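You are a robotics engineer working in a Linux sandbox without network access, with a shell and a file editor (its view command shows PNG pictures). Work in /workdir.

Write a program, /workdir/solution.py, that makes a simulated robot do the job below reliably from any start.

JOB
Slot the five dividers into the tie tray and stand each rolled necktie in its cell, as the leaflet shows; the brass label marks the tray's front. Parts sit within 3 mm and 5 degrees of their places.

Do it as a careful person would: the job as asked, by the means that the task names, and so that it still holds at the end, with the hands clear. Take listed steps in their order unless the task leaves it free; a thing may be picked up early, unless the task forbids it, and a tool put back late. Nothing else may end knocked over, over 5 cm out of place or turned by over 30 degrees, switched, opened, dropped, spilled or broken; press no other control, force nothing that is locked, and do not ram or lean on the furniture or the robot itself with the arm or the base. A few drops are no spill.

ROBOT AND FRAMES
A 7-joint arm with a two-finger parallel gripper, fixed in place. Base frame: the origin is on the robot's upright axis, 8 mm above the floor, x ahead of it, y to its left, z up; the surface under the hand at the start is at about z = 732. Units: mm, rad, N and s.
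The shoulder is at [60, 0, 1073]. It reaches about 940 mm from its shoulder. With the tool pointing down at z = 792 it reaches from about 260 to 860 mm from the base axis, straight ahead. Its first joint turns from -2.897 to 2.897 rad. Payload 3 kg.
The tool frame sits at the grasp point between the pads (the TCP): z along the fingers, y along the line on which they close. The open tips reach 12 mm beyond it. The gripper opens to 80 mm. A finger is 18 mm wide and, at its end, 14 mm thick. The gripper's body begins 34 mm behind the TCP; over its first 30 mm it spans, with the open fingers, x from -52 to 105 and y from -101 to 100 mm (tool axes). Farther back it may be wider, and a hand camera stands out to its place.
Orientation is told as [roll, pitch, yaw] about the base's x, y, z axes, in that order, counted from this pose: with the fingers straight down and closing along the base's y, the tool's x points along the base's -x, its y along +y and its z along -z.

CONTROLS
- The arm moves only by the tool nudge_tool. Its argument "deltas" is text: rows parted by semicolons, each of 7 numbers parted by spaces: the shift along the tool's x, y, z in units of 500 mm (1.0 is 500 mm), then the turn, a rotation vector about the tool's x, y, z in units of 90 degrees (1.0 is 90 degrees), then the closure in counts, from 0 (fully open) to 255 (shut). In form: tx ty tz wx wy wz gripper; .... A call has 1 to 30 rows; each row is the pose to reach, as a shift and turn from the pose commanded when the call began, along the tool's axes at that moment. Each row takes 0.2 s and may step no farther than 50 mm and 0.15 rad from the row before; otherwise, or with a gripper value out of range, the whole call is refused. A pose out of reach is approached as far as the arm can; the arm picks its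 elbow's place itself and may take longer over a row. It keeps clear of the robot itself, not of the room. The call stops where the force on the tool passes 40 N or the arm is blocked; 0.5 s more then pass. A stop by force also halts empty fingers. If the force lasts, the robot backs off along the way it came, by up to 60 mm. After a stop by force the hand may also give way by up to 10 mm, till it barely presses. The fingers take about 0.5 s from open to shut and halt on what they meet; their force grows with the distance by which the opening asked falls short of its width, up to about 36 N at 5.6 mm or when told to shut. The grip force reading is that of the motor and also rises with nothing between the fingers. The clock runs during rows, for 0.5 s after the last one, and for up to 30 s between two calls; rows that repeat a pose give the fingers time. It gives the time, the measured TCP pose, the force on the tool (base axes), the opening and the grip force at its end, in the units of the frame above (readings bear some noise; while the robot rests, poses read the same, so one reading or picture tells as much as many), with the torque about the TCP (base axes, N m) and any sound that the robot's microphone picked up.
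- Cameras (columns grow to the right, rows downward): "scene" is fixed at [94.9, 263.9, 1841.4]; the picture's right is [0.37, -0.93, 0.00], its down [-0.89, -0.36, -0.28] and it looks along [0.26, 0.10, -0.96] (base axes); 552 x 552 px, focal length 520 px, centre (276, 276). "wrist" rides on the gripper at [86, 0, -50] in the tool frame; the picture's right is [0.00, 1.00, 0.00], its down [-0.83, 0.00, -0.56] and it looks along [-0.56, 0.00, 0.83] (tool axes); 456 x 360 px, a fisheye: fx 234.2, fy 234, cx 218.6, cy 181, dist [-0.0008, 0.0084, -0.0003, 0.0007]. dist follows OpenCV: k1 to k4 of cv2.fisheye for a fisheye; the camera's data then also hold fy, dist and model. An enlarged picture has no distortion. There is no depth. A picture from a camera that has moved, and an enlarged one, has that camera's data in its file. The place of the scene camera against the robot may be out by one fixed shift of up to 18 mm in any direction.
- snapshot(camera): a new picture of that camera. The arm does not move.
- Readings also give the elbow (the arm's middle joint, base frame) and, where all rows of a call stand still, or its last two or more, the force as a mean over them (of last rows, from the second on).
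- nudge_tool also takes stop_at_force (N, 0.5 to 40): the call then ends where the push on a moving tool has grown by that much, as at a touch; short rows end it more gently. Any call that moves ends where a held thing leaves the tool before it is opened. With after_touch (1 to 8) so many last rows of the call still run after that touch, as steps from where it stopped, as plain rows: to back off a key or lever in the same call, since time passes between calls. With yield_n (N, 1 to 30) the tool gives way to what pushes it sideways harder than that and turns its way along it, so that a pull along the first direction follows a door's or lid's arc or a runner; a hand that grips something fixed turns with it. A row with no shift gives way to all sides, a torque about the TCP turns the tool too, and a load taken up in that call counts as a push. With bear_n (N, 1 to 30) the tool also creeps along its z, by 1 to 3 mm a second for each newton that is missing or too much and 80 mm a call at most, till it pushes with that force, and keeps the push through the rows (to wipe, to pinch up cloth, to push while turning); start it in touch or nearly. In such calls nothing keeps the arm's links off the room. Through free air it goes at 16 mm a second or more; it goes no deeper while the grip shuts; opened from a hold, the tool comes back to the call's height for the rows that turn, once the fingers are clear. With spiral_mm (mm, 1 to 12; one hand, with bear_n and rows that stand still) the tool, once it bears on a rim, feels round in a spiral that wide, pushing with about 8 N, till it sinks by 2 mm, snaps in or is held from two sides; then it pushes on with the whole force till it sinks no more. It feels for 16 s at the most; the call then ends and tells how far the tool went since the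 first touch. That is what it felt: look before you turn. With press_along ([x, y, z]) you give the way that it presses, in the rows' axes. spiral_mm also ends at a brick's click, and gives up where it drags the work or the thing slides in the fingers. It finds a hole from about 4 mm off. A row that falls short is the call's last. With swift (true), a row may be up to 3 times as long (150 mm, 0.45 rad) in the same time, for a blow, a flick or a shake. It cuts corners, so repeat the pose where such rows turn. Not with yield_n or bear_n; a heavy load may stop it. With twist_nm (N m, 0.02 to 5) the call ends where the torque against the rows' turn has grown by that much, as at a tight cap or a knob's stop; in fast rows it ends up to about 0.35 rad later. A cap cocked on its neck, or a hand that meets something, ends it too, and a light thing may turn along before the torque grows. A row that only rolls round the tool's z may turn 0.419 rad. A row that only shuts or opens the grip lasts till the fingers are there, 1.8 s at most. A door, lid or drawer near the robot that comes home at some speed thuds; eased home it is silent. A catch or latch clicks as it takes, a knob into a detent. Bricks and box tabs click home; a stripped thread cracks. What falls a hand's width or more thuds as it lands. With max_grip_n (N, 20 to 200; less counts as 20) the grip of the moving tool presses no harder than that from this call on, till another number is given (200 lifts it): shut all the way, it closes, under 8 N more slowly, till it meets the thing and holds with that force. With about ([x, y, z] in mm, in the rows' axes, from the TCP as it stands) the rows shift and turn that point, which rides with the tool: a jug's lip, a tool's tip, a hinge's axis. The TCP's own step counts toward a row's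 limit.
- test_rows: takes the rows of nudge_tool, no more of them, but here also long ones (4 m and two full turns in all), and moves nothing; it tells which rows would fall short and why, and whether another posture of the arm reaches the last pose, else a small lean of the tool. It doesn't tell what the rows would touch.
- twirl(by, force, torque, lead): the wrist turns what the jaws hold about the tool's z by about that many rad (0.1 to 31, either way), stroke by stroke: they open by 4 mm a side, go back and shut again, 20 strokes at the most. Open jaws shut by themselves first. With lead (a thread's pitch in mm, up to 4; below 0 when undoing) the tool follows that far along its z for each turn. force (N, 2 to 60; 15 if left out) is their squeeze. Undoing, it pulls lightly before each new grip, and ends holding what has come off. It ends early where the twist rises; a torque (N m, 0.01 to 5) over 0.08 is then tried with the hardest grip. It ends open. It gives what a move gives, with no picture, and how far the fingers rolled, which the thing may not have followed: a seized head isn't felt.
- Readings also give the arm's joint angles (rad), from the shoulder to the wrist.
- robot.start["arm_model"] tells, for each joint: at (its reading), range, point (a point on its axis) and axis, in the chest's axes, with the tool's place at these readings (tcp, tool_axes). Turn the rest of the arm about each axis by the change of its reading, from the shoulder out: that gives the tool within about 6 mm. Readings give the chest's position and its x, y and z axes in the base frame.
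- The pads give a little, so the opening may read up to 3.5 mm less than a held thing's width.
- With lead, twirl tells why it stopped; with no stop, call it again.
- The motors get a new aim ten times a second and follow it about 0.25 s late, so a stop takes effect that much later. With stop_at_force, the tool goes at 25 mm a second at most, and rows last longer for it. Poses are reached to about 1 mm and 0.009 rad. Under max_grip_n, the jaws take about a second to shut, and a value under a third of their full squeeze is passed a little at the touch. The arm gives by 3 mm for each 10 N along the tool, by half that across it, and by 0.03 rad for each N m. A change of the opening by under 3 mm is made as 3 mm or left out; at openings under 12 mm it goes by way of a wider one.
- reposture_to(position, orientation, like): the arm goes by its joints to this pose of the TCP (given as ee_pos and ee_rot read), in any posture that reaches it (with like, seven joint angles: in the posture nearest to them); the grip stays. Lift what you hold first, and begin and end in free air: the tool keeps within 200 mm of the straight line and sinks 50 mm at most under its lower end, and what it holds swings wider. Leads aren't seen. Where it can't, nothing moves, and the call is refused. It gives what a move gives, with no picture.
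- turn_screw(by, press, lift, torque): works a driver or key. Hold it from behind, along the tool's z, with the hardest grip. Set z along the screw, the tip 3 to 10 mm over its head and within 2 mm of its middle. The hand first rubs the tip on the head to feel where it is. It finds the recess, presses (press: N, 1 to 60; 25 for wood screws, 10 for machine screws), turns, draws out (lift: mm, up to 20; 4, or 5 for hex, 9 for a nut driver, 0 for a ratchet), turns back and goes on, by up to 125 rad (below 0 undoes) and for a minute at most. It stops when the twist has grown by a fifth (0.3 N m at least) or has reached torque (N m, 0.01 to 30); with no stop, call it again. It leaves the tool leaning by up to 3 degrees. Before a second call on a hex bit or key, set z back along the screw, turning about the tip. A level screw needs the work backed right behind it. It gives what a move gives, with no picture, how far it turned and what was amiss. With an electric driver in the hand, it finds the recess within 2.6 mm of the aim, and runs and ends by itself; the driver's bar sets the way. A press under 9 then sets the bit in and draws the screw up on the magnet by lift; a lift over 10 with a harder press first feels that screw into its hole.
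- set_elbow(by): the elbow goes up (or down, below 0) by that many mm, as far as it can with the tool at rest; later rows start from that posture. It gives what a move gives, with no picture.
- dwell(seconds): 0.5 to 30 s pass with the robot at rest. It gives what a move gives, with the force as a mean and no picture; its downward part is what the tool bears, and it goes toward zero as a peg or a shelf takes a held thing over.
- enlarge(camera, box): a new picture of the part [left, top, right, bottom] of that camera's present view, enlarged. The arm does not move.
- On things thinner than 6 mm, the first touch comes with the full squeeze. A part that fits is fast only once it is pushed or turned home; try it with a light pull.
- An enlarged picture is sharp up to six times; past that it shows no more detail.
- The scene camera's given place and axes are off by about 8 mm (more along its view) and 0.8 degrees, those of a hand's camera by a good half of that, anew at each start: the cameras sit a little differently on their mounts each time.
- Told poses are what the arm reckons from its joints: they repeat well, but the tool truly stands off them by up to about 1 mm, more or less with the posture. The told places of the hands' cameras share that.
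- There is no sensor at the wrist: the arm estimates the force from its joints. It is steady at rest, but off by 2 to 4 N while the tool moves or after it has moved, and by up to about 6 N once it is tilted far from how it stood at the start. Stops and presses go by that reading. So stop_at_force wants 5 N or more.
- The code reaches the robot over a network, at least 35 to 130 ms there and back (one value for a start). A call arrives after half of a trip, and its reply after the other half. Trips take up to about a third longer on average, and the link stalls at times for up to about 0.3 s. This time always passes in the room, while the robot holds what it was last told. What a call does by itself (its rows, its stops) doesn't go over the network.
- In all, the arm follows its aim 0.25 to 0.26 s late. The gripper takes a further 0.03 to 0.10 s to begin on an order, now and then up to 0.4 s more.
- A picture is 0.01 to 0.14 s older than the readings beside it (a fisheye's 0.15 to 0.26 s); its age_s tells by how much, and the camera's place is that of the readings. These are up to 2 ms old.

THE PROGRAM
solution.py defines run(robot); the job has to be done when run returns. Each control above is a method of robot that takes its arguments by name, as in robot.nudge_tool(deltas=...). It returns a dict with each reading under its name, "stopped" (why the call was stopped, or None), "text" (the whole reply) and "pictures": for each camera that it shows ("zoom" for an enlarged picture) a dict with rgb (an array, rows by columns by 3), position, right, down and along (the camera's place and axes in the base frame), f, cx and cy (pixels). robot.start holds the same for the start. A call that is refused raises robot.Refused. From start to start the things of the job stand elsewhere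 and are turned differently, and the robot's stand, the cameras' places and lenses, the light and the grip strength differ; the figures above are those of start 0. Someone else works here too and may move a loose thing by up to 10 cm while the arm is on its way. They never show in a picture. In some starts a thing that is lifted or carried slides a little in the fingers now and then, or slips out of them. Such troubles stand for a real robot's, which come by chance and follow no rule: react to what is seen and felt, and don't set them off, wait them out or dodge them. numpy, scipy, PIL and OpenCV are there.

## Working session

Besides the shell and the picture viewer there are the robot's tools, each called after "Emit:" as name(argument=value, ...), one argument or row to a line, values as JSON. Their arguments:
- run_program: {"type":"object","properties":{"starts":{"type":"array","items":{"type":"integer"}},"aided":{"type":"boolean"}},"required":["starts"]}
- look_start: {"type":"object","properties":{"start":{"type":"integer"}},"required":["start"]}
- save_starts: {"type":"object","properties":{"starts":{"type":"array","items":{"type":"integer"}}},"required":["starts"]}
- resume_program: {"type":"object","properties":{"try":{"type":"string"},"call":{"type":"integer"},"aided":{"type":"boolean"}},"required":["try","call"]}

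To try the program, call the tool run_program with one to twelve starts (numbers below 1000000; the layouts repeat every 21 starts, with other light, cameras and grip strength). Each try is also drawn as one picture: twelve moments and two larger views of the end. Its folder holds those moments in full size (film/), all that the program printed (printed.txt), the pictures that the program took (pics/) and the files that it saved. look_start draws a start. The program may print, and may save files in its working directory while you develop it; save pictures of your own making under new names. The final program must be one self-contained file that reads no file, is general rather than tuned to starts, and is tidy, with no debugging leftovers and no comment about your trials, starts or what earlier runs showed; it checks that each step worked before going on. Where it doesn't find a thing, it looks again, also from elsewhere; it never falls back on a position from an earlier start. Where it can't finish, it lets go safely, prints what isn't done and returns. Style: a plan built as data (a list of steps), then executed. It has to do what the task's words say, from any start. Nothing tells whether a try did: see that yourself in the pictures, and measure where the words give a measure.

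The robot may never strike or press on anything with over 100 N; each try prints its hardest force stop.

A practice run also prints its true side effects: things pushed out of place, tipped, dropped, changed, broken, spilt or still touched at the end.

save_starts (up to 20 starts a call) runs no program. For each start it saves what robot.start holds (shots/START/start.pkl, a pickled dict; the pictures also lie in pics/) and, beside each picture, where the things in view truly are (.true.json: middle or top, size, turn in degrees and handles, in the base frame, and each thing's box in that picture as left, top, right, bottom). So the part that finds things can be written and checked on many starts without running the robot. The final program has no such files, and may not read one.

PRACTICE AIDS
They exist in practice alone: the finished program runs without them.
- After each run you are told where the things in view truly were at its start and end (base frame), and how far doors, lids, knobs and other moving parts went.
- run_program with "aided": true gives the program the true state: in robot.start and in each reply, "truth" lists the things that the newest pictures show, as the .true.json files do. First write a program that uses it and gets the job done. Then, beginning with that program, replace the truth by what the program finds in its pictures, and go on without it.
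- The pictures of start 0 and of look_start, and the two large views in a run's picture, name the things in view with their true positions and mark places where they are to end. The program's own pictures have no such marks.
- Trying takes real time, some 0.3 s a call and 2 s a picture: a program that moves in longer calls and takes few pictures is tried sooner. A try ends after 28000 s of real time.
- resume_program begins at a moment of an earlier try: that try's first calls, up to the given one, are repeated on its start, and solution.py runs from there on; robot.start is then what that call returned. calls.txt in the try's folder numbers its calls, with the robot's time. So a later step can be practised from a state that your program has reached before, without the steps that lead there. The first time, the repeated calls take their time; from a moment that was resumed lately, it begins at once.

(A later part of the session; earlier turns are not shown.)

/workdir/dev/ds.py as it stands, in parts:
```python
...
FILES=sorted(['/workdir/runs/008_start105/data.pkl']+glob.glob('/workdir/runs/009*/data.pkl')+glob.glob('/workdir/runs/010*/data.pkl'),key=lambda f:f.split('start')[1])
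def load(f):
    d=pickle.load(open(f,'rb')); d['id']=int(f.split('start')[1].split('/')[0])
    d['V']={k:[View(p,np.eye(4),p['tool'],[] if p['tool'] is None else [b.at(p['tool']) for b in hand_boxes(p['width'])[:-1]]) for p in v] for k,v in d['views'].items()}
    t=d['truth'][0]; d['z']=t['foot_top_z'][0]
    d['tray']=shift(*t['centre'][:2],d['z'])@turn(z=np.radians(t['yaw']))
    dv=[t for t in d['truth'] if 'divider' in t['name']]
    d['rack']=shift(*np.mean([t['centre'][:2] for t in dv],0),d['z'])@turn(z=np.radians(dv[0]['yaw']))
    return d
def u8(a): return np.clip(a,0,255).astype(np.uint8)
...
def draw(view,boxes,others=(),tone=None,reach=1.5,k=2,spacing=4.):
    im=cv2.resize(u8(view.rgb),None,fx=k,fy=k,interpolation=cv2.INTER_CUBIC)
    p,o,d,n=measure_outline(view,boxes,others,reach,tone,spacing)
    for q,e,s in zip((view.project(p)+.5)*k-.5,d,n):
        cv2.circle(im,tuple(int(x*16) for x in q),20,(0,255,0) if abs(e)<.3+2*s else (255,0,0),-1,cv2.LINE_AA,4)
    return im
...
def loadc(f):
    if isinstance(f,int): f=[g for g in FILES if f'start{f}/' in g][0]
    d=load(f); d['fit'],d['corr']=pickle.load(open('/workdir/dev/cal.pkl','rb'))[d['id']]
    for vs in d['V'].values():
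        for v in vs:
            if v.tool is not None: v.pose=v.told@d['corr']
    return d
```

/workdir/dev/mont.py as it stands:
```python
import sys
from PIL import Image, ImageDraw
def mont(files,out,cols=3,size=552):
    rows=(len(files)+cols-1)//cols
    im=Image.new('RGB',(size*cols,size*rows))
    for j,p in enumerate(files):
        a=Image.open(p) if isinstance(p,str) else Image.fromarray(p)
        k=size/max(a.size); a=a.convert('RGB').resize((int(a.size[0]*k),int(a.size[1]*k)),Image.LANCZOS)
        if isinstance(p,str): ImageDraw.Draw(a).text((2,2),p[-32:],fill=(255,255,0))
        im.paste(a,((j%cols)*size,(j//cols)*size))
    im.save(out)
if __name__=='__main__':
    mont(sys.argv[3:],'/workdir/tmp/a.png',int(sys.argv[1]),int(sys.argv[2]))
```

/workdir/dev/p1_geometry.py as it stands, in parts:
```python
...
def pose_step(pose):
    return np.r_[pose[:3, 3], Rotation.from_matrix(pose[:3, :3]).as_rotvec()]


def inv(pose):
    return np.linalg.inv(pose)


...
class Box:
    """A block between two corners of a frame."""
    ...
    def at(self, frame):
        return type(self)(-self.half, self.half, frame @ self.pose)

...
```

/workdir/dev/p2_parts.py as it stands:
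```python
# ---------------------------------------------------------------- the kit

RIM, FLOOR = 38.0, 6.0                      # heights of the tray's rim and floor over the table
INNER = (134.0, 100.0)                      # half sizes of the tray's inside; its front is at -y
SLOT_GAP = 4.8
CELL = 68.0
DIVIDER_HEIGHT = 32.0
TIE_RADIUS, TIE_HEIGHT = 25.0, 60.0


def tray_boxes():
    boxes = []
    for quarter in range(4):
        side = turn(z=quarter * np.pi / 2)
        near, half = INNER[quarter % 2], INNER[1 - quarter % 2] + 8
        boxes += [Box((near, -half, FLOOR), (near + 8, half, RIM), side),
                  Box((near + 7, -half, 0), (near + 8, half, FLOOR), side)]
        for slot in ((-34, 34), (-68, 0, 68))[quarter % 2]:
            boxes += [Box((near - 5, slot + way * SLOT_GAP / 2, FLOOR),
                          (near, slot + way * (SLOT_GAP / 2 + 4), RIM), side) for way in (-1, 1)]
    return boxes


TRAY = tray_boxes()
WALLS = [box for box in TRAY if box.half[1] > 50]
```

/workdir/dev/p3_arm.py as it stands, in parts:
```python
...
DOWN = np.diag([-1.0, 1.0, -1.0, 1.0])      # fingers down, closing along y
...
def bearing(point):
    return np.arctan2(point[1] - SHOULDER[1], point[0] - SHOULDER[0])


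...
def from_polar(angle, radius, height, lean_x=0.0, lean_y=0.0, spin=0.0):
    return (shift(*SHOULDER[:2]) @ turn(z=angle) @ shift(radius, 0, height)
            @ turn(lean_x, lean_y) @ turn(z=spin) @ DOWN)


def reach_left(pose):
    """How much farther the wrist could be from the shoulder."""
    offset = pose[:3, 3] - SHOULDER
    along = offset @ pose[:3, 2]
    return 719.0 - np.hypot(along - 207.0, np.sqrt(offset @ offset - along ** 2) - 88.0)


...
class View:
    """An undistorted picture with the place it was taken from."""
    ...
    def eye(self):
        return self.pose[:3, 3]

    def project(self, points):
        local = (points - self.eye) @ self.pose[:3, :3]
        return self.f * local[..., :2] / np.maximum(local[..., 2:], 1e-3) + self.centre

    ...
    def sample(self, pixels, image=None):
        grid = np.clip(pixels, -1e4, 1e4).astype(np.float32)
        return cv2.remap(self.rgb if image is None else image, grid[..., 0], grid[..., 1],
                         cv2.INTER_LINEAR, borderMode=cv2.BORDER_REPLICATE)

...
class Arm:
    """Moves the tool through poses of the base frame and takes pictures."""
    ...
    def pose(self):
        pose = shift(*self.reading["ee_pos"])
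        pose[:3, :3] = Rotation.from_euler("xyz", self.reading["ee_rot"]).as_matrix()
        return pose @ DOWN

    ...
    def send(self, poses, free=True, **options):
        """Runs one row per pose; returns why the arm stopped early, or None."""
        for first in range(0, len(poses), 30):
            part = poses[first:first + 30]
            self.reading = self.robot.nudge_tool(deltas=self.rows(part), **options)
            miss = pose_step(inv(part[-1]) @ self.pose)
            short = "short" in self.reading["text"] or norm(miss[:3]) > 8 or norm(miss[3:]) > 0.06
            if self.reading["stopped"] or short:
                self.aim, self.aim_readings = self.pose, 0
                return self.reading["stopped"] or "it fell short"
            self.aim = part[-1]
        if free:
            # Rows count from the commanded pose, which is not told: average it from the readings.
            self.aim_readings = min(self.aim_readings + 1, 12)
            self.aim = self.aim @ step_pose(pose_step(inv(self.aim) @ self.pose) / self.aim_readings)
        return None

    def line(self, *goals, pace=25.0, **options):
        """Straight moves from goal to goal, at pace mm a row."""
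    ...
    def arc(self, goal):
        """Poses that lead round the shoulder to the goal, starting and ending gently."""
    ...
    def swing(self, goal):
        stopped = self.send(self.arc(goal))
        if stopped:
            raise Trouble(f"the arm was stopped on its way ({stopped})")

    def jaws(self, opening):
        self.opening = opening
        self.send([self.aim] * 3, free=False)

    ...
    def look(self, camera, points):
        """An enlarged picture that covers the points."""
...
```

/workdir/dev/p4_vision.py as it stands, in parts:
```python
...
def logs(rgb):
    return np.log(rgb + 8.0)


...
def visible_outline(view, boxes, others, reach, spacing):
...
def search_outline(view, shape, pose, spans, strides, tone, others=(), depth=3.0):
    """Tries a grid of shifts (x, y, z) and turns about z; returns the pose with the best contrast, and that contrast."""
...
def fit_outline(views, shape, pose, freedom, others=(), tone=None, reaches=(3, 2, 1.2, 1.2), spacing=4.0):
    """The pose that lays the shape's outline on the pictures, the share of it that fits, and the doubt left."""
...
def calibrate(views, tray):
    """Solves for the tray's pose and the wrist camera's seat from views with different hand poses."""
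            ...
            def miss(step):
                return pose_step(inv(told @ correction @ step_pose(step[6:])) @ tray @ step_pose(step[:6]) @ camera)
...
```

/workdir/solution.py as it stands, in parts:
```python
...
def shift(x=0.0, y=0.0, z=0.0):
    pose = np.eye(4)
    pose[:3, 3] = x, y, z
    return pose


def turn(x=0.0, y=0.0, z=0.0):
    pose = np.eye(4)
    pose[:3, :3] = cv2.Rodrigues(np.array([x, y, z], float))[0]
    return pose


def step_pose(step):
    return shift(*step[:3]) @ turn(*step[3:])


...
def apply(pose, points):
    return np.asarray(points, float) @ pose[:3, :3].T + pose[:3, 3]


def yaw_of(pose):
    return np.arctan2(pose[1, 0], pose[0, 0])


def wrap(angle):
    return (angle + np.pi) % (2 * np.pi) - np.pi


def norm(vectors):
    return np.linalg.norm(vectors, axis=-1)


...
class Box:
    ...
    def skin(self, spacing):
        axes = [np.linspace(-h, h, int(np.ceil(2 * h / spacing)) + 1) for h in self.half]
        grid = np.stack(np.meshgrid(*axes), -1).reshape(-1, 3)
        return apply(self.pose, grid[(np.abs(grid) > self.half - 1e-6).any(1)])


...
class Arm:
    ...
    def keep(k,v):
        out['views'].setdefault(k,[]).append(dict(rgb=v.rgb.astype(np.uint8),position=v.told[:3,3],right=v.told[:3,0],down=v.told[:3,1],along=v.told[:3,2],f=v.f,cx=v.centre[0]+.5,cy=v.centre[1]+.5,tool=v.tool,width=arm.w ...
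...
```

View /workdir/tmp/a.png

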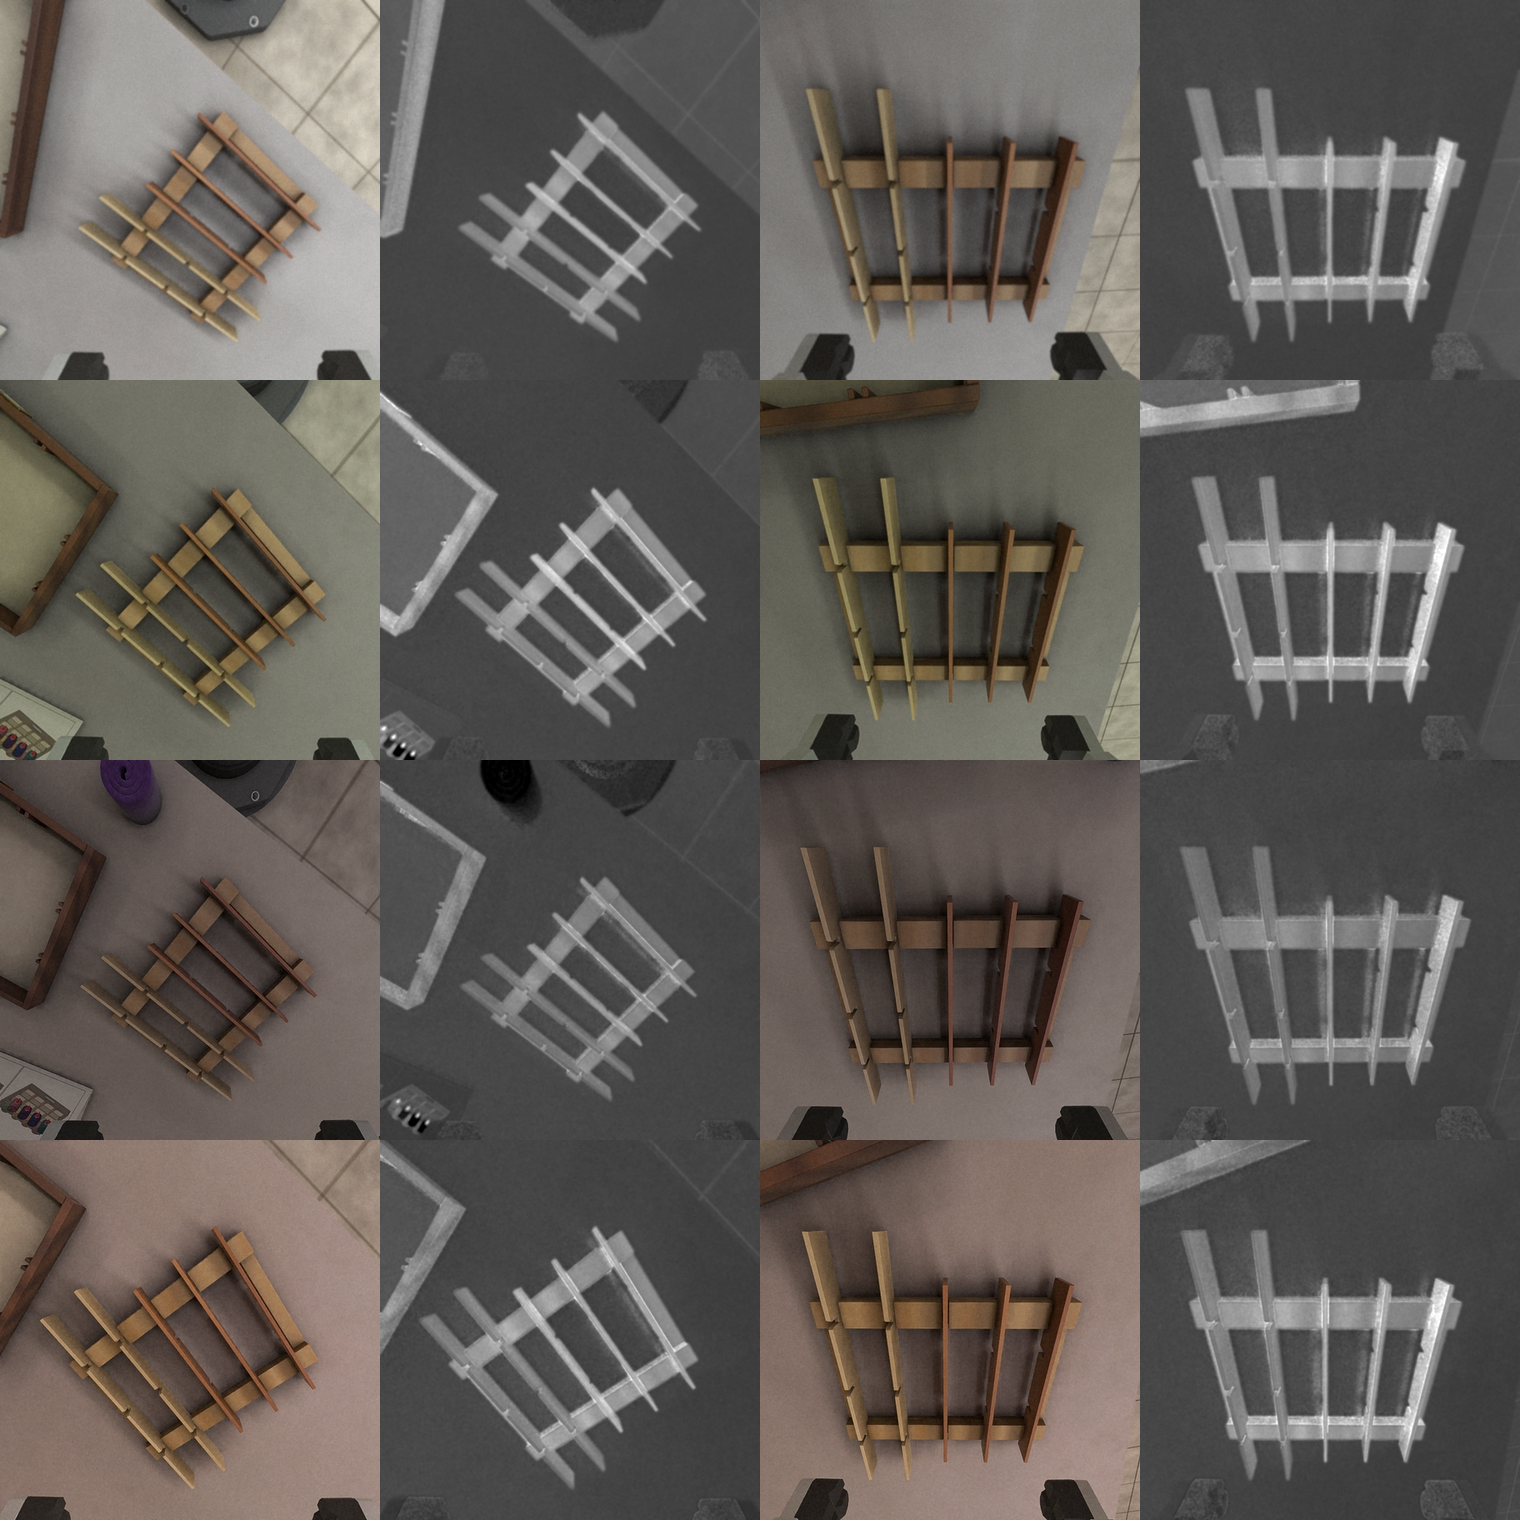

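```bash
cd /workdir && cat > tmp/t5.py <<'E'
exec(open('/workdir/dev/ds.py').read())
def divs(): return [Box((-l/2,y-2,6),(l/2,y+2,38)) for y,l in zip((-96,-48,0,48,96),(199,199,199,267,267))]
def rack(p):
    a,b,h,L,c,e,t=p
    return [Box((s*a,-L,0),(s*b,L,h)) for s in (-1,1)]+[Box((-a,s*c,0),(a,s*e,t)) for s in (-1,1)]
p=np.array([52,76,20,110,88,108,6.])
D=[]
for f in FILES:
    d=loadc(f); V=d['V']['rack']; q=d['rack'].copy(); q[2,3]=d['fit'][2,3]
    q,sh,_=fit_outline(V,divs(),q,[5,5,3,0,0,.03],rack(p),WARM)
    print(d['id'],pose_step(inv(d['rack'])@q)*[1,1,1,1e3,1e3,57],round(sh,2), round(d['fit'][2,3]-d['z'],2))
    D.append((V,q,[cv2.GaussianBlur((logs(v.rgb)@WARM).astype(np.float32),(0,0),.7) for v in V]))
def score(p):
    S=[]
    for V,q,I in D[:10]:
        for v,im in zip(V,I):
            P,_,O=visible_outline(v,[b.at(q) for b in rack(p)],[b.at(q) for b in divs()],1,4)
            S.append((v.sample(v.project(P-O)[None],im)-v.sample(v.project(P+O)[None],im))[0])
    return np.concatenate(S).mean()
for it in range(3):
    for i in range(7):
        c=[p+np.eye(7)[i]*k for k in np.arange(-4,4.1,1)/(1+it)]
        p=max(c,key=score)
    print(p,score(p))
r=optimize.minimize(lambda p:-score(p),p,method='Nelder-Mead',options=dict(maxfev=250,initial_simplex=np.vstack([p,p+np.eye(7)*1.5]))); p=r.x; print(p,r.fun)
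V,q,_=D[5]
mont([draw(v,[b.at(q) for b in rack(p)+divs()],tone=WARM) for v in V],'tmp/a.png',2,760)
E
python3 tmp/t5.py
```

```text
105 [ 0.54  0.69  0.58 -0.   -0.    0.6 ] 0.72 -0.3
107 [-0.75  0.82  0.36 -0.   -0.    0.31] 0.78 -0.75
108 [-0.29  0.39  0.09 -0.   -0.   -0.32] 0.67 -1.49
109 [-0.39  0.16  0.89 -0.   -0.    0.25] 0.77 -0.69
110 [-0.19  0.54  0.8  -0.   -0.    0.17] 0.73 0.11
111 [ 0.2   0.66  0.9  -0.   -0.    0.01] 0.75 -0.55
112 [-1.69  0.13  2.47 -0.    0.    0.28] 0.64 -0.02
113 [-0.26  1.41  2.44  0.    0.   -0.33] 0.67 -0.03
114 [-0.12  0.52  0.95 -0.   -0.    0.21] 0.76 -0.16
115 [ 0.68 -0.94 -0.8  -0.   -0.    0.2 ] 0.72 -2.27
116 [-0.31 -0.31  0.72 -0.   -0.   -0.27] 0.79 -0.29
117 [ 0.39  0.65  0.55 -0.   -0.    0.69] 0.78 -0.68
118 [ 0.91  0.97  0.93 -0.   -0.   -0.41] 0.75 -0.38
119 [-0.49  0.59 -0.22 -0.   -0.    0.19] 0.83 -1.33
120 [ 0.76  1.94  0.64 -0.   -0.   -0.45] 0.8 -1.18
121 [ 0.37  0.37  1.69 -0.   -0.   -0.56] 0.72 -0.41
122 [ 0.31  0.11  0.66 -0.   -0.    0.06] 0.78 -0.5
123 [ 0.2   0.38  1.91 -0.   -0.   -0.28] 0.72 -0.48
124 [ 0.33  0.38  0.15 -0.   -0.    0.58] 0.8 -0.98
125 [-0.6   0.06 -0.26  0.   -0.    0.28] 0.72 -0.71
127 [-0.54  0.75  1.47 -0.   -0.    0.04] 0.76 0.15
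[ 56.  80.  17. 108.  86. 104.   2.] 0.16945167
[ 57.5  82.   17.5 107.   87.  103.5   3.5] 0.26205707
[ 57.83  82.33  17.5  107.33  86.33 103.5    3.17] 0.26642367
[ 57.84  82.34  17.59 107.36  86.41 103.49   3.22] -0.26657387614250183
```

View /workdir/tmp/a.png

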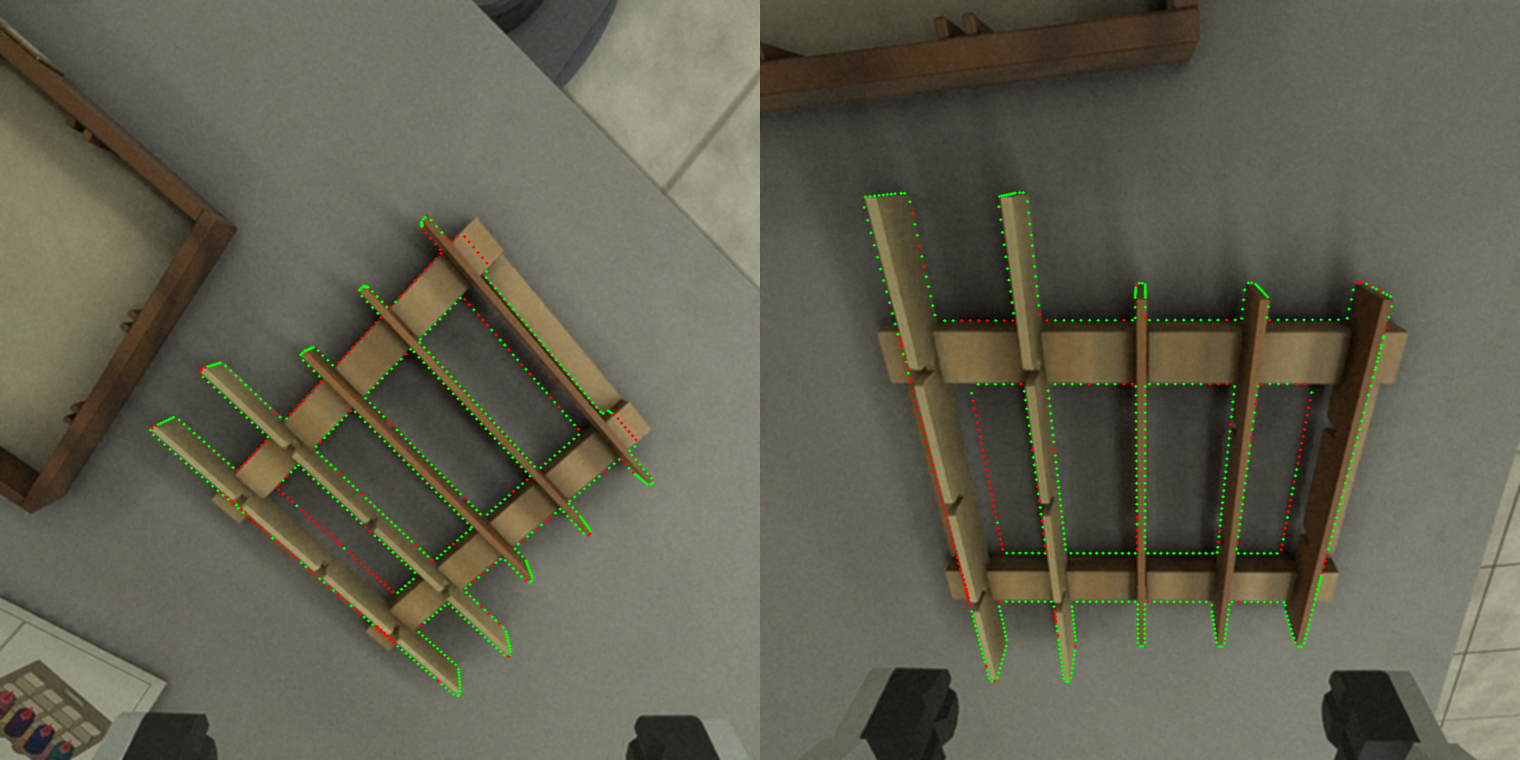

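```bash
cd /workdir && sed -i 's/p=np.array(\[52,76,20,110,88,108,6.\])/p=np.array([58,82,18,120,104,120,6.])/' tmp/t5.py && python3 tmp/t5.py | tail -9
```

```text
122 [ 0.31  0.11  0.66 -0.   -0.    0.06] 0.78 -0.5
123 [ 0.2   0.38  1.91 -0.   -0.   -0.28] 0.72 -0.48
124 [ 0.33  0.38  0.15 -0.   -0.    0.58] 0.8 -0.98
125 [-0.6   0.06 -0.26  0.   -0.    0.28] 0.72 -0.71
127 [-0.54  0.75  1.47 -0.   -0.    0.04] 0.76 0.15
[ 58.  82.  16. 118. 100. 117.   6.] 0.38150576
[ 58.   82.5  17.  117.5  98.  117.    5.5] 0.39083892
[ 58.    82.17  17.67 117.5   96.67 117.33   4.83] 0.39527524
[ 58.    82.12  17.9  117.28  97.77 118.52   2.48] -0.4000164270401001
```

```bash
cd /workdir && python3 - <<'E'
s=open('dev/p2_parts.py').read()
s=s.replace("Box((near, -half, FLOOR), (near + 8, half, RIM), side)","Box((near, -half, FLOOR + 1), (near + 8, half, RIM), side)").replace("(near + 8, half, FLOOR), side)","(near + 8, half, FLOOR + 1), side)").replace("SLOT_GAP / 2, FLOOR),","SLOT_GAP / 2, FLOOR + 1),")
s=s.rstrip()+'''
RACK = [box for side in (-1, 1) for box in (Box((side * 58, -117.5, 0), (side * 82, 117.5, 18)),
                                            Box((-58, side * 97, 0), (58, side * 117.5, 5)))]


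class Divider:
    """Its frame lies in the middle of its lower edge, x along it."""

    def __init__(self, name, length, rack_y, slot):
        self.name, self.length = name, length
        self.box = Box((-length / 2, -2, 0), (length / 2, 2, DIVIDER_HEIGHT))
        self.in_rack = shift(0, rack_y, 6)
        self.in_tray = shift(z=FLOOR) @ slot


DIVIDERS = [Divider("back long divider", 267, 48, shift(y=34)),
            Divider("front long divider", 267, 96, shift(y=-34)),
            Divider("left short divider", 199, 0, shift(x=-68) @ turn(z=np.pi / 2)),
            Divider("middle short divider", 199, -48, turn(z=np.pi / 2)),
            Divider("right short divider", 199, -96, shift(x=68) @ turn(z=np.pi / 2))]


'''
open('dev/p2_parts.py','w').write(s)
s=open('dev/p3_arm.py').read()
s=s.replace('''short = "short" in self.reading["text"] or norm(miss[:3]) > 8 or norm(miss[3:]) > 0.06''','''short = "out of reach" in self.reading["text"] or norm(miss[:3]) > 14 or norm(miss[3:]) > 0.12''')
open('dev/p3_arm.py','w').write(s)
E
cat > dev/x1.py <<'E'
import pickle, time
from PIL import Image
np.set_printoptions(precision=1,suppress=True,linewidth=200)
def log(*a): print(*a,file=open('log.txt','a'))
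def S(p): return pose_step(p)*[1,1,1,1e3,1e3,1e3]
def run(robot):
    arm=Arm(robot); T=robot.start['truth']; keep=[]
    c=np.array(T[0]['centre']); az=bearing(c); z=c[2]-19
    tray=shift(c[0],c[1],z)@turn(z=np.radians(T[0]['yaw']))
    pts=Box((-160,-125,0),(160,125,38),tray).skin(60)
    arm.swing(from_polar(az,430,1050)); views=[]
    for spin,lean,h in ((-1.4,.25,270),(0,0,230),(0,.55,300),(1.5,.3,270),(3.0,.5,300),(3.0,.15,260)):
        R=turn(z=az+spin)@turn(y=lean)@DOWN
        d=(R@np.array([-np.sin(.45),0,np.cos(.45),0]))[:3]
        eye=c+[0,0,19]+d*h/d[2]
        g=shift(*(eye-R[:3,:3]@arm.mount[:3,3]))@R
        if spin>2: g=shift(*(-40*np.array([np.cos(az),np.sin(az),-1])))@g
        while reach_left(g)<25: g=shift(*(-10*np.array([np.cos(az),np.sin(az),.3])))@g
        arm.send(arm.arc(g)); robot.dwell(seconds=.5); views.append(arm.look('wrist',pts))
    tray,arm.correction['wrist'],m=calibrate(views,tray); z=tray[2,3]
    dv=[t for t in T if 'divider' in t['name']]; rc=np.mean([t['centre'] for t in dv],0)
    rack=shift(*rc[:2],z)@turn(z=np.radians(dv[0]['yaw']))
    arm.swing(from_polar(az,450,z+250))
    def away(p): return p if abs(wrap(yaw_of(p)-bearing(p[:3,3])-.3))<np.pi/2 else p@turn(z=np.pi)
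    for i,D in enumerate(DIVIDERS):
        L=D.length; off=-34 if L>200 else 0
        grip=shift(off,0,24)@DOWN
        arm.opening=26
        arm.swing(shift(z=110)@away(rack@D.in_rack)@grip)
        shape=RACK+[d.box.at(d.in_rack) for d in DIVIDERS[i:]]
        v=arm.look('wrist',Box((-150,-130,0),(150,130,38),rack).skin(60)); keep.append(('rack',i,v,rack))
        r,sc=search_outline(v,shape,rack,(12,12,0,.04),(2,2,1,.02),WARM,depth=2)
        rack,sh,_=fit_outline([v],shape,r,[5,5,0,0,0,.03],tone=WARM)
        p,sh2,_=fit_outline([v],[D.box],rack@D.in_rack,[3,.5,0,0,0,.005],[b.at(rack) for b in RACK+[d.box.at(d.in_rack) for d in DIVIDERS[i+1:]]],WARM)
        log(D.name,'rack',round(sc,2),round(sh,2),round(sh2,2),S(inv(rack@D.in_rack)@p))
        g=away(p)@grip
        arm.line(shift(z=30)@g,g,pace=15)
        arm.jaws(0); held=inv(arm.pose)@away(p)
        near=Box((-L/2-15,-15,0),(off-10,15,32))
        v=arm.look('wrist',near.at(arm.pose@held).skin(30)); keep.append(('grip',i,v,held))
        log(' w',arm.width,S(inv(inv(grip))@held))
        arm.line(shift(z=30)@g,shift(z=110)@g,pace=15)
        slot=away(tray@D.in_tray)
        v=arm.look('wrist',near.at(arm.pose@held).skin(30)); keep.append(('lift',i,v,held))
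        arm.swing(shift(z=110)@slot@grip)
        v=arm.look('wrist',Box((-160,-125,0),(160,125,38),tray).skin(60)); keep.append(('tray',i,v,tray,held))
        oth=[D.box.at(v.tool@held)]+[d.box.at(tray@d.in_tray) for d in DIVIDERS[:i]]
        t,sc=search_outline(v,WALLS,tray,(10,10,0,.04),(2,2,1,.02),DARK,oth)
        t,sh,_=fit_outline([v],TRAY,t,[5,5,0,0,0,.03],oth,DARK); log(' tray',round(sc,2),round(sh,2),S(inv(tray)@t)); tray=t
        v=arm.look('wrist',near.at(arm.pose@held).skin(30)); keep.append(('over',i,v,held))
        st=pose_step(grip@held); st[[1,3,5]]=0; held=inv(grip)@step_pose(st)
        slot=away(tray@D.in_tray)
        side=1 if apply(inv(slot),tray[:3,3])[1]>0 else -1
        def P(xa,ya,za,yb,zb,roll):
            return (slot@shift(-L/2-.5+xa,side*ya,32+za)@turn(z=side*(yb-ya)/L)@turn(y=(za-zb)/L)@turn(x=-side*roll)@shift(L/2,-side*2,0))@inv(held)
        th=.3
        arm.line(P(2.2,.3,8,0,16,th))
        f0=np.array(arm.reading['ft_force'])
        for k,a in enumerate([(2.2,.3,3,0,11,th),(2.2,.3,-2,0,6,th),(-1,3,-3.5,0,4,th),(-1.5,2.8,-3.5,0,-2,th),(-1.5,2.8,-3.5,3,-3.5,th),(-1.2,3.4,-6,3.6,-6,0),(-1,3.4,-14,3.6,-14,0),(-1,3.4,-33,3.6,-33,0)]):
            s=arm.line(P(*a),pace=1 if k<6 else 3,free=False,stop_at_force=20)
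            log('  ',k,s,S(inv(P(*a))@arm.pose),(np.array(arm.reading['ft_force'])-f0)@slot[:3,:3],np.array(arm.reading['torque'])@slot[:3,:3]*10)
            if k in (0,2) and i in (0,2): keep.append((k,i,arm.look('wrist',Box((-L/2-20,-20,20),(-L/2+20,20,60),slot).skin(30)),held))
            if s: break
        arm.jaws(20); arm.line(shift(z=110)@arm.aim,pace=15)
    arm.look('wrist',pts)
    pickle.dump([tuple(x.__dict__|{'blinds':[(b.half,b.pose) for b in x.blinds],'rgb':x.rgb.astype(np.uint8)} if isinstance(x,View) else x for x in k) for k in keep],open('data.pkl','wb'))
E
cat dev/p*.py dev/x1.py > solution.py
```

```text
(no output)
```

Emit:
run_program(
  starts=[0,2],
  aided=true,
)

```text
start 0: the program ran to its end; ended at 189 s after 130 calls; force stops 0; side effects: none; picture: runs/014_start0/film.png
truly, at the start (base frame, mm): tie tray middle [449.0, 371.0, 751.0], turned -54.0 degrees; long divider middle [248.0, 684.0, 754.0], turned -39.0 degrees; long divider middle [278.0, 722.0, 754.0], turned -39.0 degrees; short divider middle [158.0, 571.0, 754.0], turned -39.0 degrees; short divider middle [188.0, 609.0, 754.0], turned -39.0 degrees; short divider middle [218.0, 647.0, 754.0], turned -39.0 degrees; rolled necktie middle [671.0, -14.0, 762.0], turned -22.0 degrees; rolled necktie middle [784.0, 22.0, 762.0], turned 18.0 degrees; rolled necktie middle [676.0, 375.0, 762.0], turned 8.0 degrees; rolled necktie middle [327.0, 261.0, 762.0], turned 137.0 degrees; rolled necktie middle [685.0, 191.0, 762.0], turned 21.0 degrees; rolled necktie middle [481.0, 149.0, 762.0], turned 39.0 degrees; rolled necktie middle [581.0, 189.0, 762.0], turned -131.0 degrees; rolled necktie middle [754.0, 277.0, 762.0], turned -137.0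 degrees; rolled necktie middle [800.0, 216.0, 762.0], turned -70.0 degrees; rolled necktie middle [539.0, 93.0, 762.0], turned 18.0 degrees
truly, at the end (base frame, mm): tie tray middle [450.0, 365.0, 751.0], turned -55.0 degrees; long divider middle [479.0, 385.0, 754.0], turned -55.0 degrees; long divider middle [423.0, 346.0, 754.0], turned -55.0 degrees; short divider middle [489.0, 309.0, 754.0], turned -146.0 degrees; short divider middle [451.0, 366.0, 754.0], turned -146.0 degrees; short divider middle [412.0, 421.0, 754.0], turned -146.0 degrees; rolled necktie middle [671.0, -14.0, 762.0], turned -22.0 degrees; rolled necktie middle [784.0, 22.0, 762.0], turned 18.0 degrees; rolled necktie middle [676.0, 375.0, 762.0], turned 8.0 degrees; rolled necktie middle [327.0, 261.0, 762.0], turned 137.0 degrees; rolled necktie middle [685.0, 191.0, 762.0], turned 21.0 degrees; rolled necktie middle [481.0, 149.0, 762.0], turned 39.0 degrees; rolled necktie middle [581.0, 189.0, 762.0], turned -131.0 degrees; rolled necktie middle [754.0, 277.0, 762.0], turned -137.0 degrees; rolled necktie middle [800.0, 216.0, 762.0], turned -70.0 degrees; rolled necktie middle [539.0, 93.0, 762.0], turned 18.0 degrees

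start 2: the program crashed; ended at 169 s after 116 calls; force stops 0; side effects: none; picture: runs/014_start2/film.png
truly, at the start (base frame, mm): tie tray middle [453.0, 469.0, 762.0], turned -45.0 degrees; long divider middle [221.0, 682.0, 765.0], turned -58.0 degrees; long divider middle [262.0, 708.0, 765.0], turned -58.0 degrees; short divider middle [100.0, 605.0, 765.0], turned -58.0 degrees; short divider middle [140.0, 631.0, 765.0], turned -58.0 degrees; short divider middle [181.0, 657.0, 765.0], turned -58.0 degrees; rolled necktie middle [634.0, 358.0, 773.0], turned 41.0 degrees; rolled necktie middle [602.0, 99.0, 773.0], turned -151.0 degrees; rolled necktie middle [845.0, 192.0, 773.0], turned -11.0 degrees; rolled necktie middle [370.0, 313.0, 773.0], turned 66.0 degrees; rolled necktie middle [718.0, 325.0, 773.0], turned -107.0 degrees; rolled necktie middle [786.0, 21.0, 773.0], turned -131.0 degrees; rolled necktie middle [798.0, 370.0, 773.0], turned -133.0 degrees; rolled necktie middle [614.0, 531.0, 773.0], turned 147.0 degrees; rolled necktie middle [523.0, 178.0, 773.0], turned 179.0 degrees; rolled necktie middle [680.0, 187.0, 773.0], turned 20.0 degrees
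truly, at the end (base frame, mm): tie tray middle [454.0, 464.0, 762.0], turned -44.0 degrees; long divider middle [478.0, 489.0, 765.0], turned -44.0 degrees; long divider middle [431.0, 440.0, 765.0], turned -44.0 degrees; short divider middle [293.0, 593.0, 758.0], turned -112.0 degrees; short divider middle [455.0, 465.0, 765.0], turned -134.0 degrees; short divider middle [406.0, 512.0, 765.0], turned -134.0 degrees; rolled necktie middle [634.0, 358.0, 773.0], turned 41.0 degrees; rolled necktie middle [602.0, 99.0, 773.0], turned -151.0 degrees; rolled necktie middle [845.0, 192.0, 773.0], turned -11.0 degrees; rolled necktie middle [718.0, 325.0, 773.0], turned -107.0 degrees; rolled necktie middle [786.0, 21.0, 773.0], turned -131.0 degrees; rolled necktie middle [798.0, 370.0, 773.0], turned -133.0 degrees; rolled necktie middle [614.0, 531.0, 773.0], turned 147.0 degrees; rolled necktie middle [523.0, 178.0, 773.0], turned 179.0 degrees; rolled necktie middle [680.0, 187.0, 773.0], turned 20.0 degrees; rolled necktie middle [429.0, 258.0, 773.0], turned -43.0 degrees
Traceback (most recent call last):
  File "solution.py", line 516, in run
    arm.swing(shift(z=110)@slot@grip)
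    ~~~~~~~~~^^^^^^^^^^^^^^^^^^^^^^^^
  File "solution.py", line 294, in swing
    raise Trouble(f"the arm was stopped on its way ({stopped})")
<run_path>.Trouble: the arm was stopped on its way (stopped in row 7: the held thing left the tool; the commanded pose is now the measured one)
```

```bash
cd /workdir; head -24 runs/014_start0/log.txt; grep -v '^  ' runs/014_start2/log.txt; tail -8 runs/014_start2/calls.txt | cut -c1-250
```

```text
back long divider rack 0.49 0.7 0.56 [ 1.3 -0.2 -0.   0.   0.  -1.1]
 w 4.0 [-0.1  0.3 -0.3  2.  -3.   1.9]
 tray 0.6 0.86 [ 1.4 -0.4 -0.  -0.   0.   0.3]
   0 None [ 0.2 -0.   0.6  2.   0.8 -1. ] [ 0.2 -0.4 -0.2] [-0.6 -0.7  0.9]
   1 None [ 0.1 -0.4 -0.1  2.   0.8 -1. ] [ 0.2 -0.1  1. ] [-0.4 -0.3  1.4]
   2 None [-0.7 -0.6 -0.   3.9  0.4 -6.2] [ 3.3 -1.4  2.2] [-0.8  1.5  2. ]
   3 None [-0.2 -0.7  0.8  0.  -1.6  2.5] [ 1.5 -0.7  1.1] [ 0.9 -0.3 -0. ]
   4 None [-0.  -1.1  0.  -0.  -0.2  2.3] [ 1.7 -1.3  1.2] [ 1.  -1.9 -2.2]
   5 None [-0.2 -0.3  0.4  1.  -3.   2. ] [0.4 0.4 0.1] [-2.2 -0.9  0.3]
   6 None [-0.  -0.3  0.9  1.  -3.   2. ] [0.8 0.1 1.4] [-1.2 -0.5  0.7]
   7 None [-0.1 -0.5 -0.8  1.  -1.   2. ] [0.7 0.3 5.1] [ 0.2  3.  -0.8]
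front long divider rack 0.58 0.62 0.67 [ 1.4  0.1 -0.   0.  -0.  -3.7]
 w 4.0 [ 0.5  0.5  0.1 -2.   3.   1.4]
 tray 0.6 0.88 [ 1.6 -2.  -0.  -0.   0.  -2.2]
   0 None [ 0.  -0.4 -0.4  2.   0.  -0.7] [ 0.4 -0.2 -0.4] [-0.7  0.9  1.7]
   1 None [ 0.1 -0.8 -0.2  2.   0.  -0.7] [-0.1 -0.9  0.5] [-0.9 -0.1  1.3]
   2 None [-0.8 -0.2 -0.2  0.1 -2.7  1.7] [ 1.5  1.  -0.3] [-1.8  0.6  0.5]
   3 None [-0.2 -0.6 -0.1  4.  -3.8  0.6] [-0.3 -0.5 -1. ] [-0.2  0.9  0.8]
   4 None [-0.1 -0.1  0.4 -0.   2.8 -6. ] [0.1 1.2 0.7] [0.3 0.6 2.4]
   5 None [-0.1 -0.2  0.2 -2.   1.  -1.7] [ 0.  -0.3  0.8] [-0.1 -0.   0.7]
   6 None [ 0.1 -0.5  0.2 -4.   1.  -1.7] [ 0.3 -0.6  1.2] [-0.8  0.3  1.1]
   7 None [-0.1 -0.7 -0.8 -4.   1.  -1.7] [-0.1 -0.3  4.1] [-0.7  3.7  1. ]
left short divider rack 0.59 0.7 0.89 [ 0.3 -0.4  0.   0.   0.  -2.2]
 w 3.6 [ 0.6  0.2  1.  -0.  -0.  -2. ]
back long divider rack 0.6 0.77 0.62 [ 0.1 -0.2  0.   0.   0.   0.7]
 w 4.1 [-0.2  0.  -0.1  3.   1.   1.6]
 tray 0.58 0.9 [-0.6 -0.3  0.  -0.  -0.   0.9]
front long divider rack 0.68 0.69 0.64 [ 0.5 -0.4 -0.   0.  -0.   1.9]
 w 4.1 [-0.3 -0.2  0.1 -0.   4.  -0.8]
 tray 0.6 0.87 [ 1.6 -2.6 -0.  -0.  -0.   6.1]
left short divider rack 0.68 0.73 0.93 [0.3 1.  0.  0.  0.  1.5]
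 w 3.5 [-0.1 -0.4  0.2 -2.   0.   3.3]
 tray 0.61 0.84 [ 2.4  1.7 -0.  -0.  -0.   7.5]
middle short divider rack 0.59 0.73 0.91 [-0.   0.9  0.  -0.   0.   5.2]
 w 4.1 [-0.2 -0.1  0.7  2.  -0.   2.7]
 tray 0.59 0.87 [ 2.4 -1.4  0.  -0.   0.   2.6]
right short divider rack 0.63 0.74 0.77 [-2.4  1.  -0.  -0.   0.  -7.5]
 w 4.1 [ 0.2 -0.4  0.3  1.  -4.  -3.4]
109 161.0 s nudge_tool
110 161.1 s enlarge
111 163.5 s nudge_tool
112 164.9 s nudge_tool
113 165.0 s enlarge
114 167.4 s nudge_tool
115 167.4 s enlarge
116 169.3 s nudge_tool
```

View /workdir/runs/014_start2/film.png

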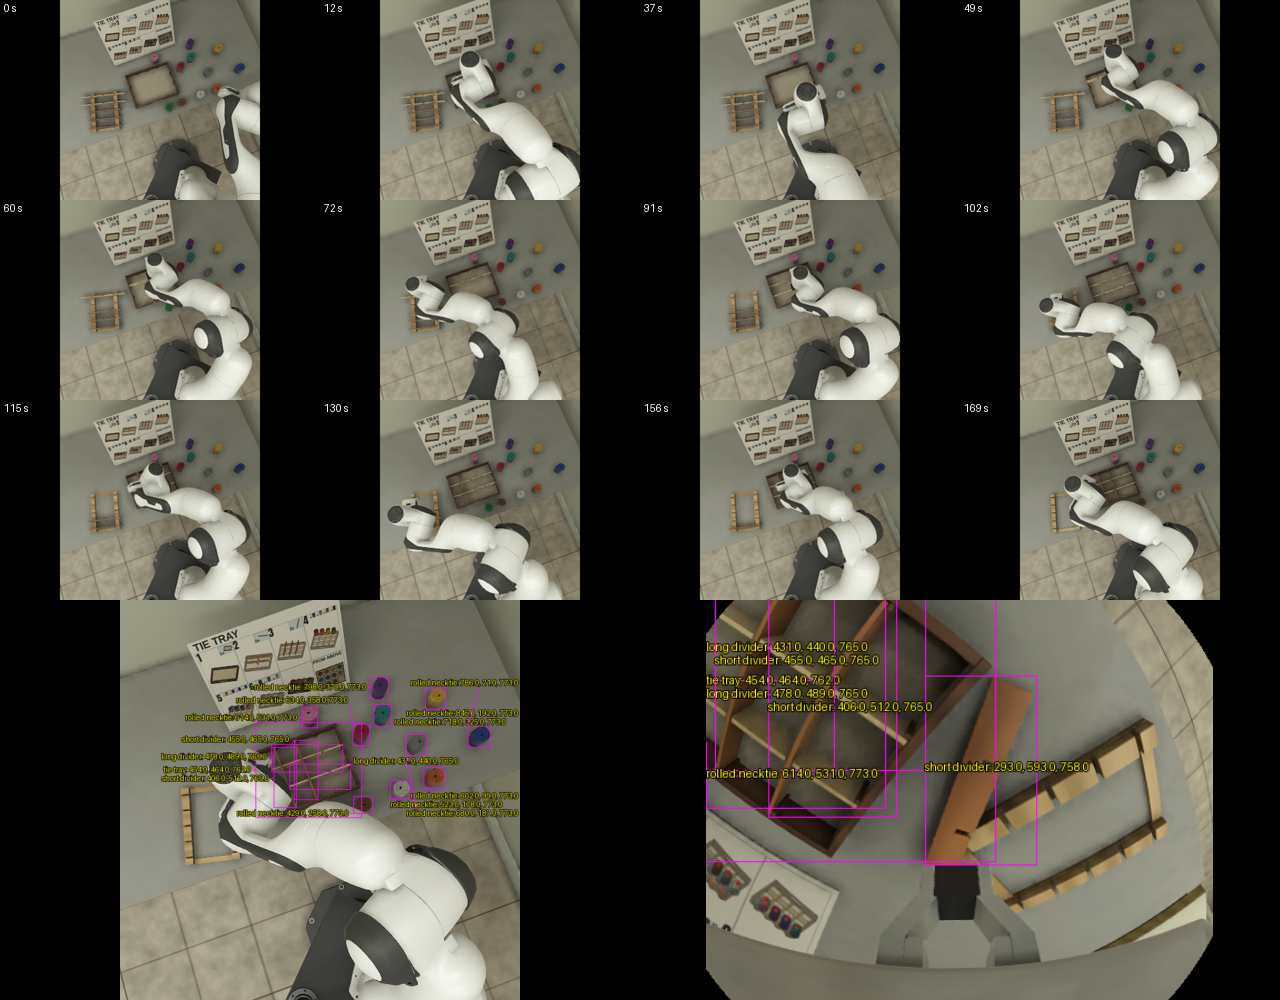

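```bash
cd /workdir && cat >> dev/ds.py <<'E'
def unview(x):
    if not(isinstance(x,dict) and 'rgb' in x): return x
    v=View.__new__(View); v.__dict__.update(x); v.rgb=v.rgb.astype(np.float32); v.blinds=[Box(-h,h,p) for h,p in x['blinds']]; return v
def kept(f): return [tuple(unview(x) for x in k) for k in pickle.load(open(f,'rb'))]
def S(p): return pose_step(p)*[1,1,1,1e3,1e3,1e3]
E
cat > tmp/t1.py <<'E'
exec(open('/workdir/dev/ds.py').read())
K=kept('runs/014_start0/data.pkl')
mont([u8(k[2].rgb) for k in K if k[1] in (0,2) and k[0]!='rack'],'tmp/a.png',4,380)
print([(k[0],k[1],round(k[2].f)) for k in K if k[1] in (0,2)])
E
python3 tmp/t1.py
```

```text
[('rack', 0, 158), ('grip', 0, 287), ('lift', 0, 287), ('tray', 0, 153), ('over', 0, 287), (0, 0, 430), (2, 0, 395), ('rack', 2, 171), ('grip', 2, 279), ('lift', 2, 279), ('tray', 2, 149), ('over', 2, 279), (0, 2, 410), (2, 2, 350)]
```

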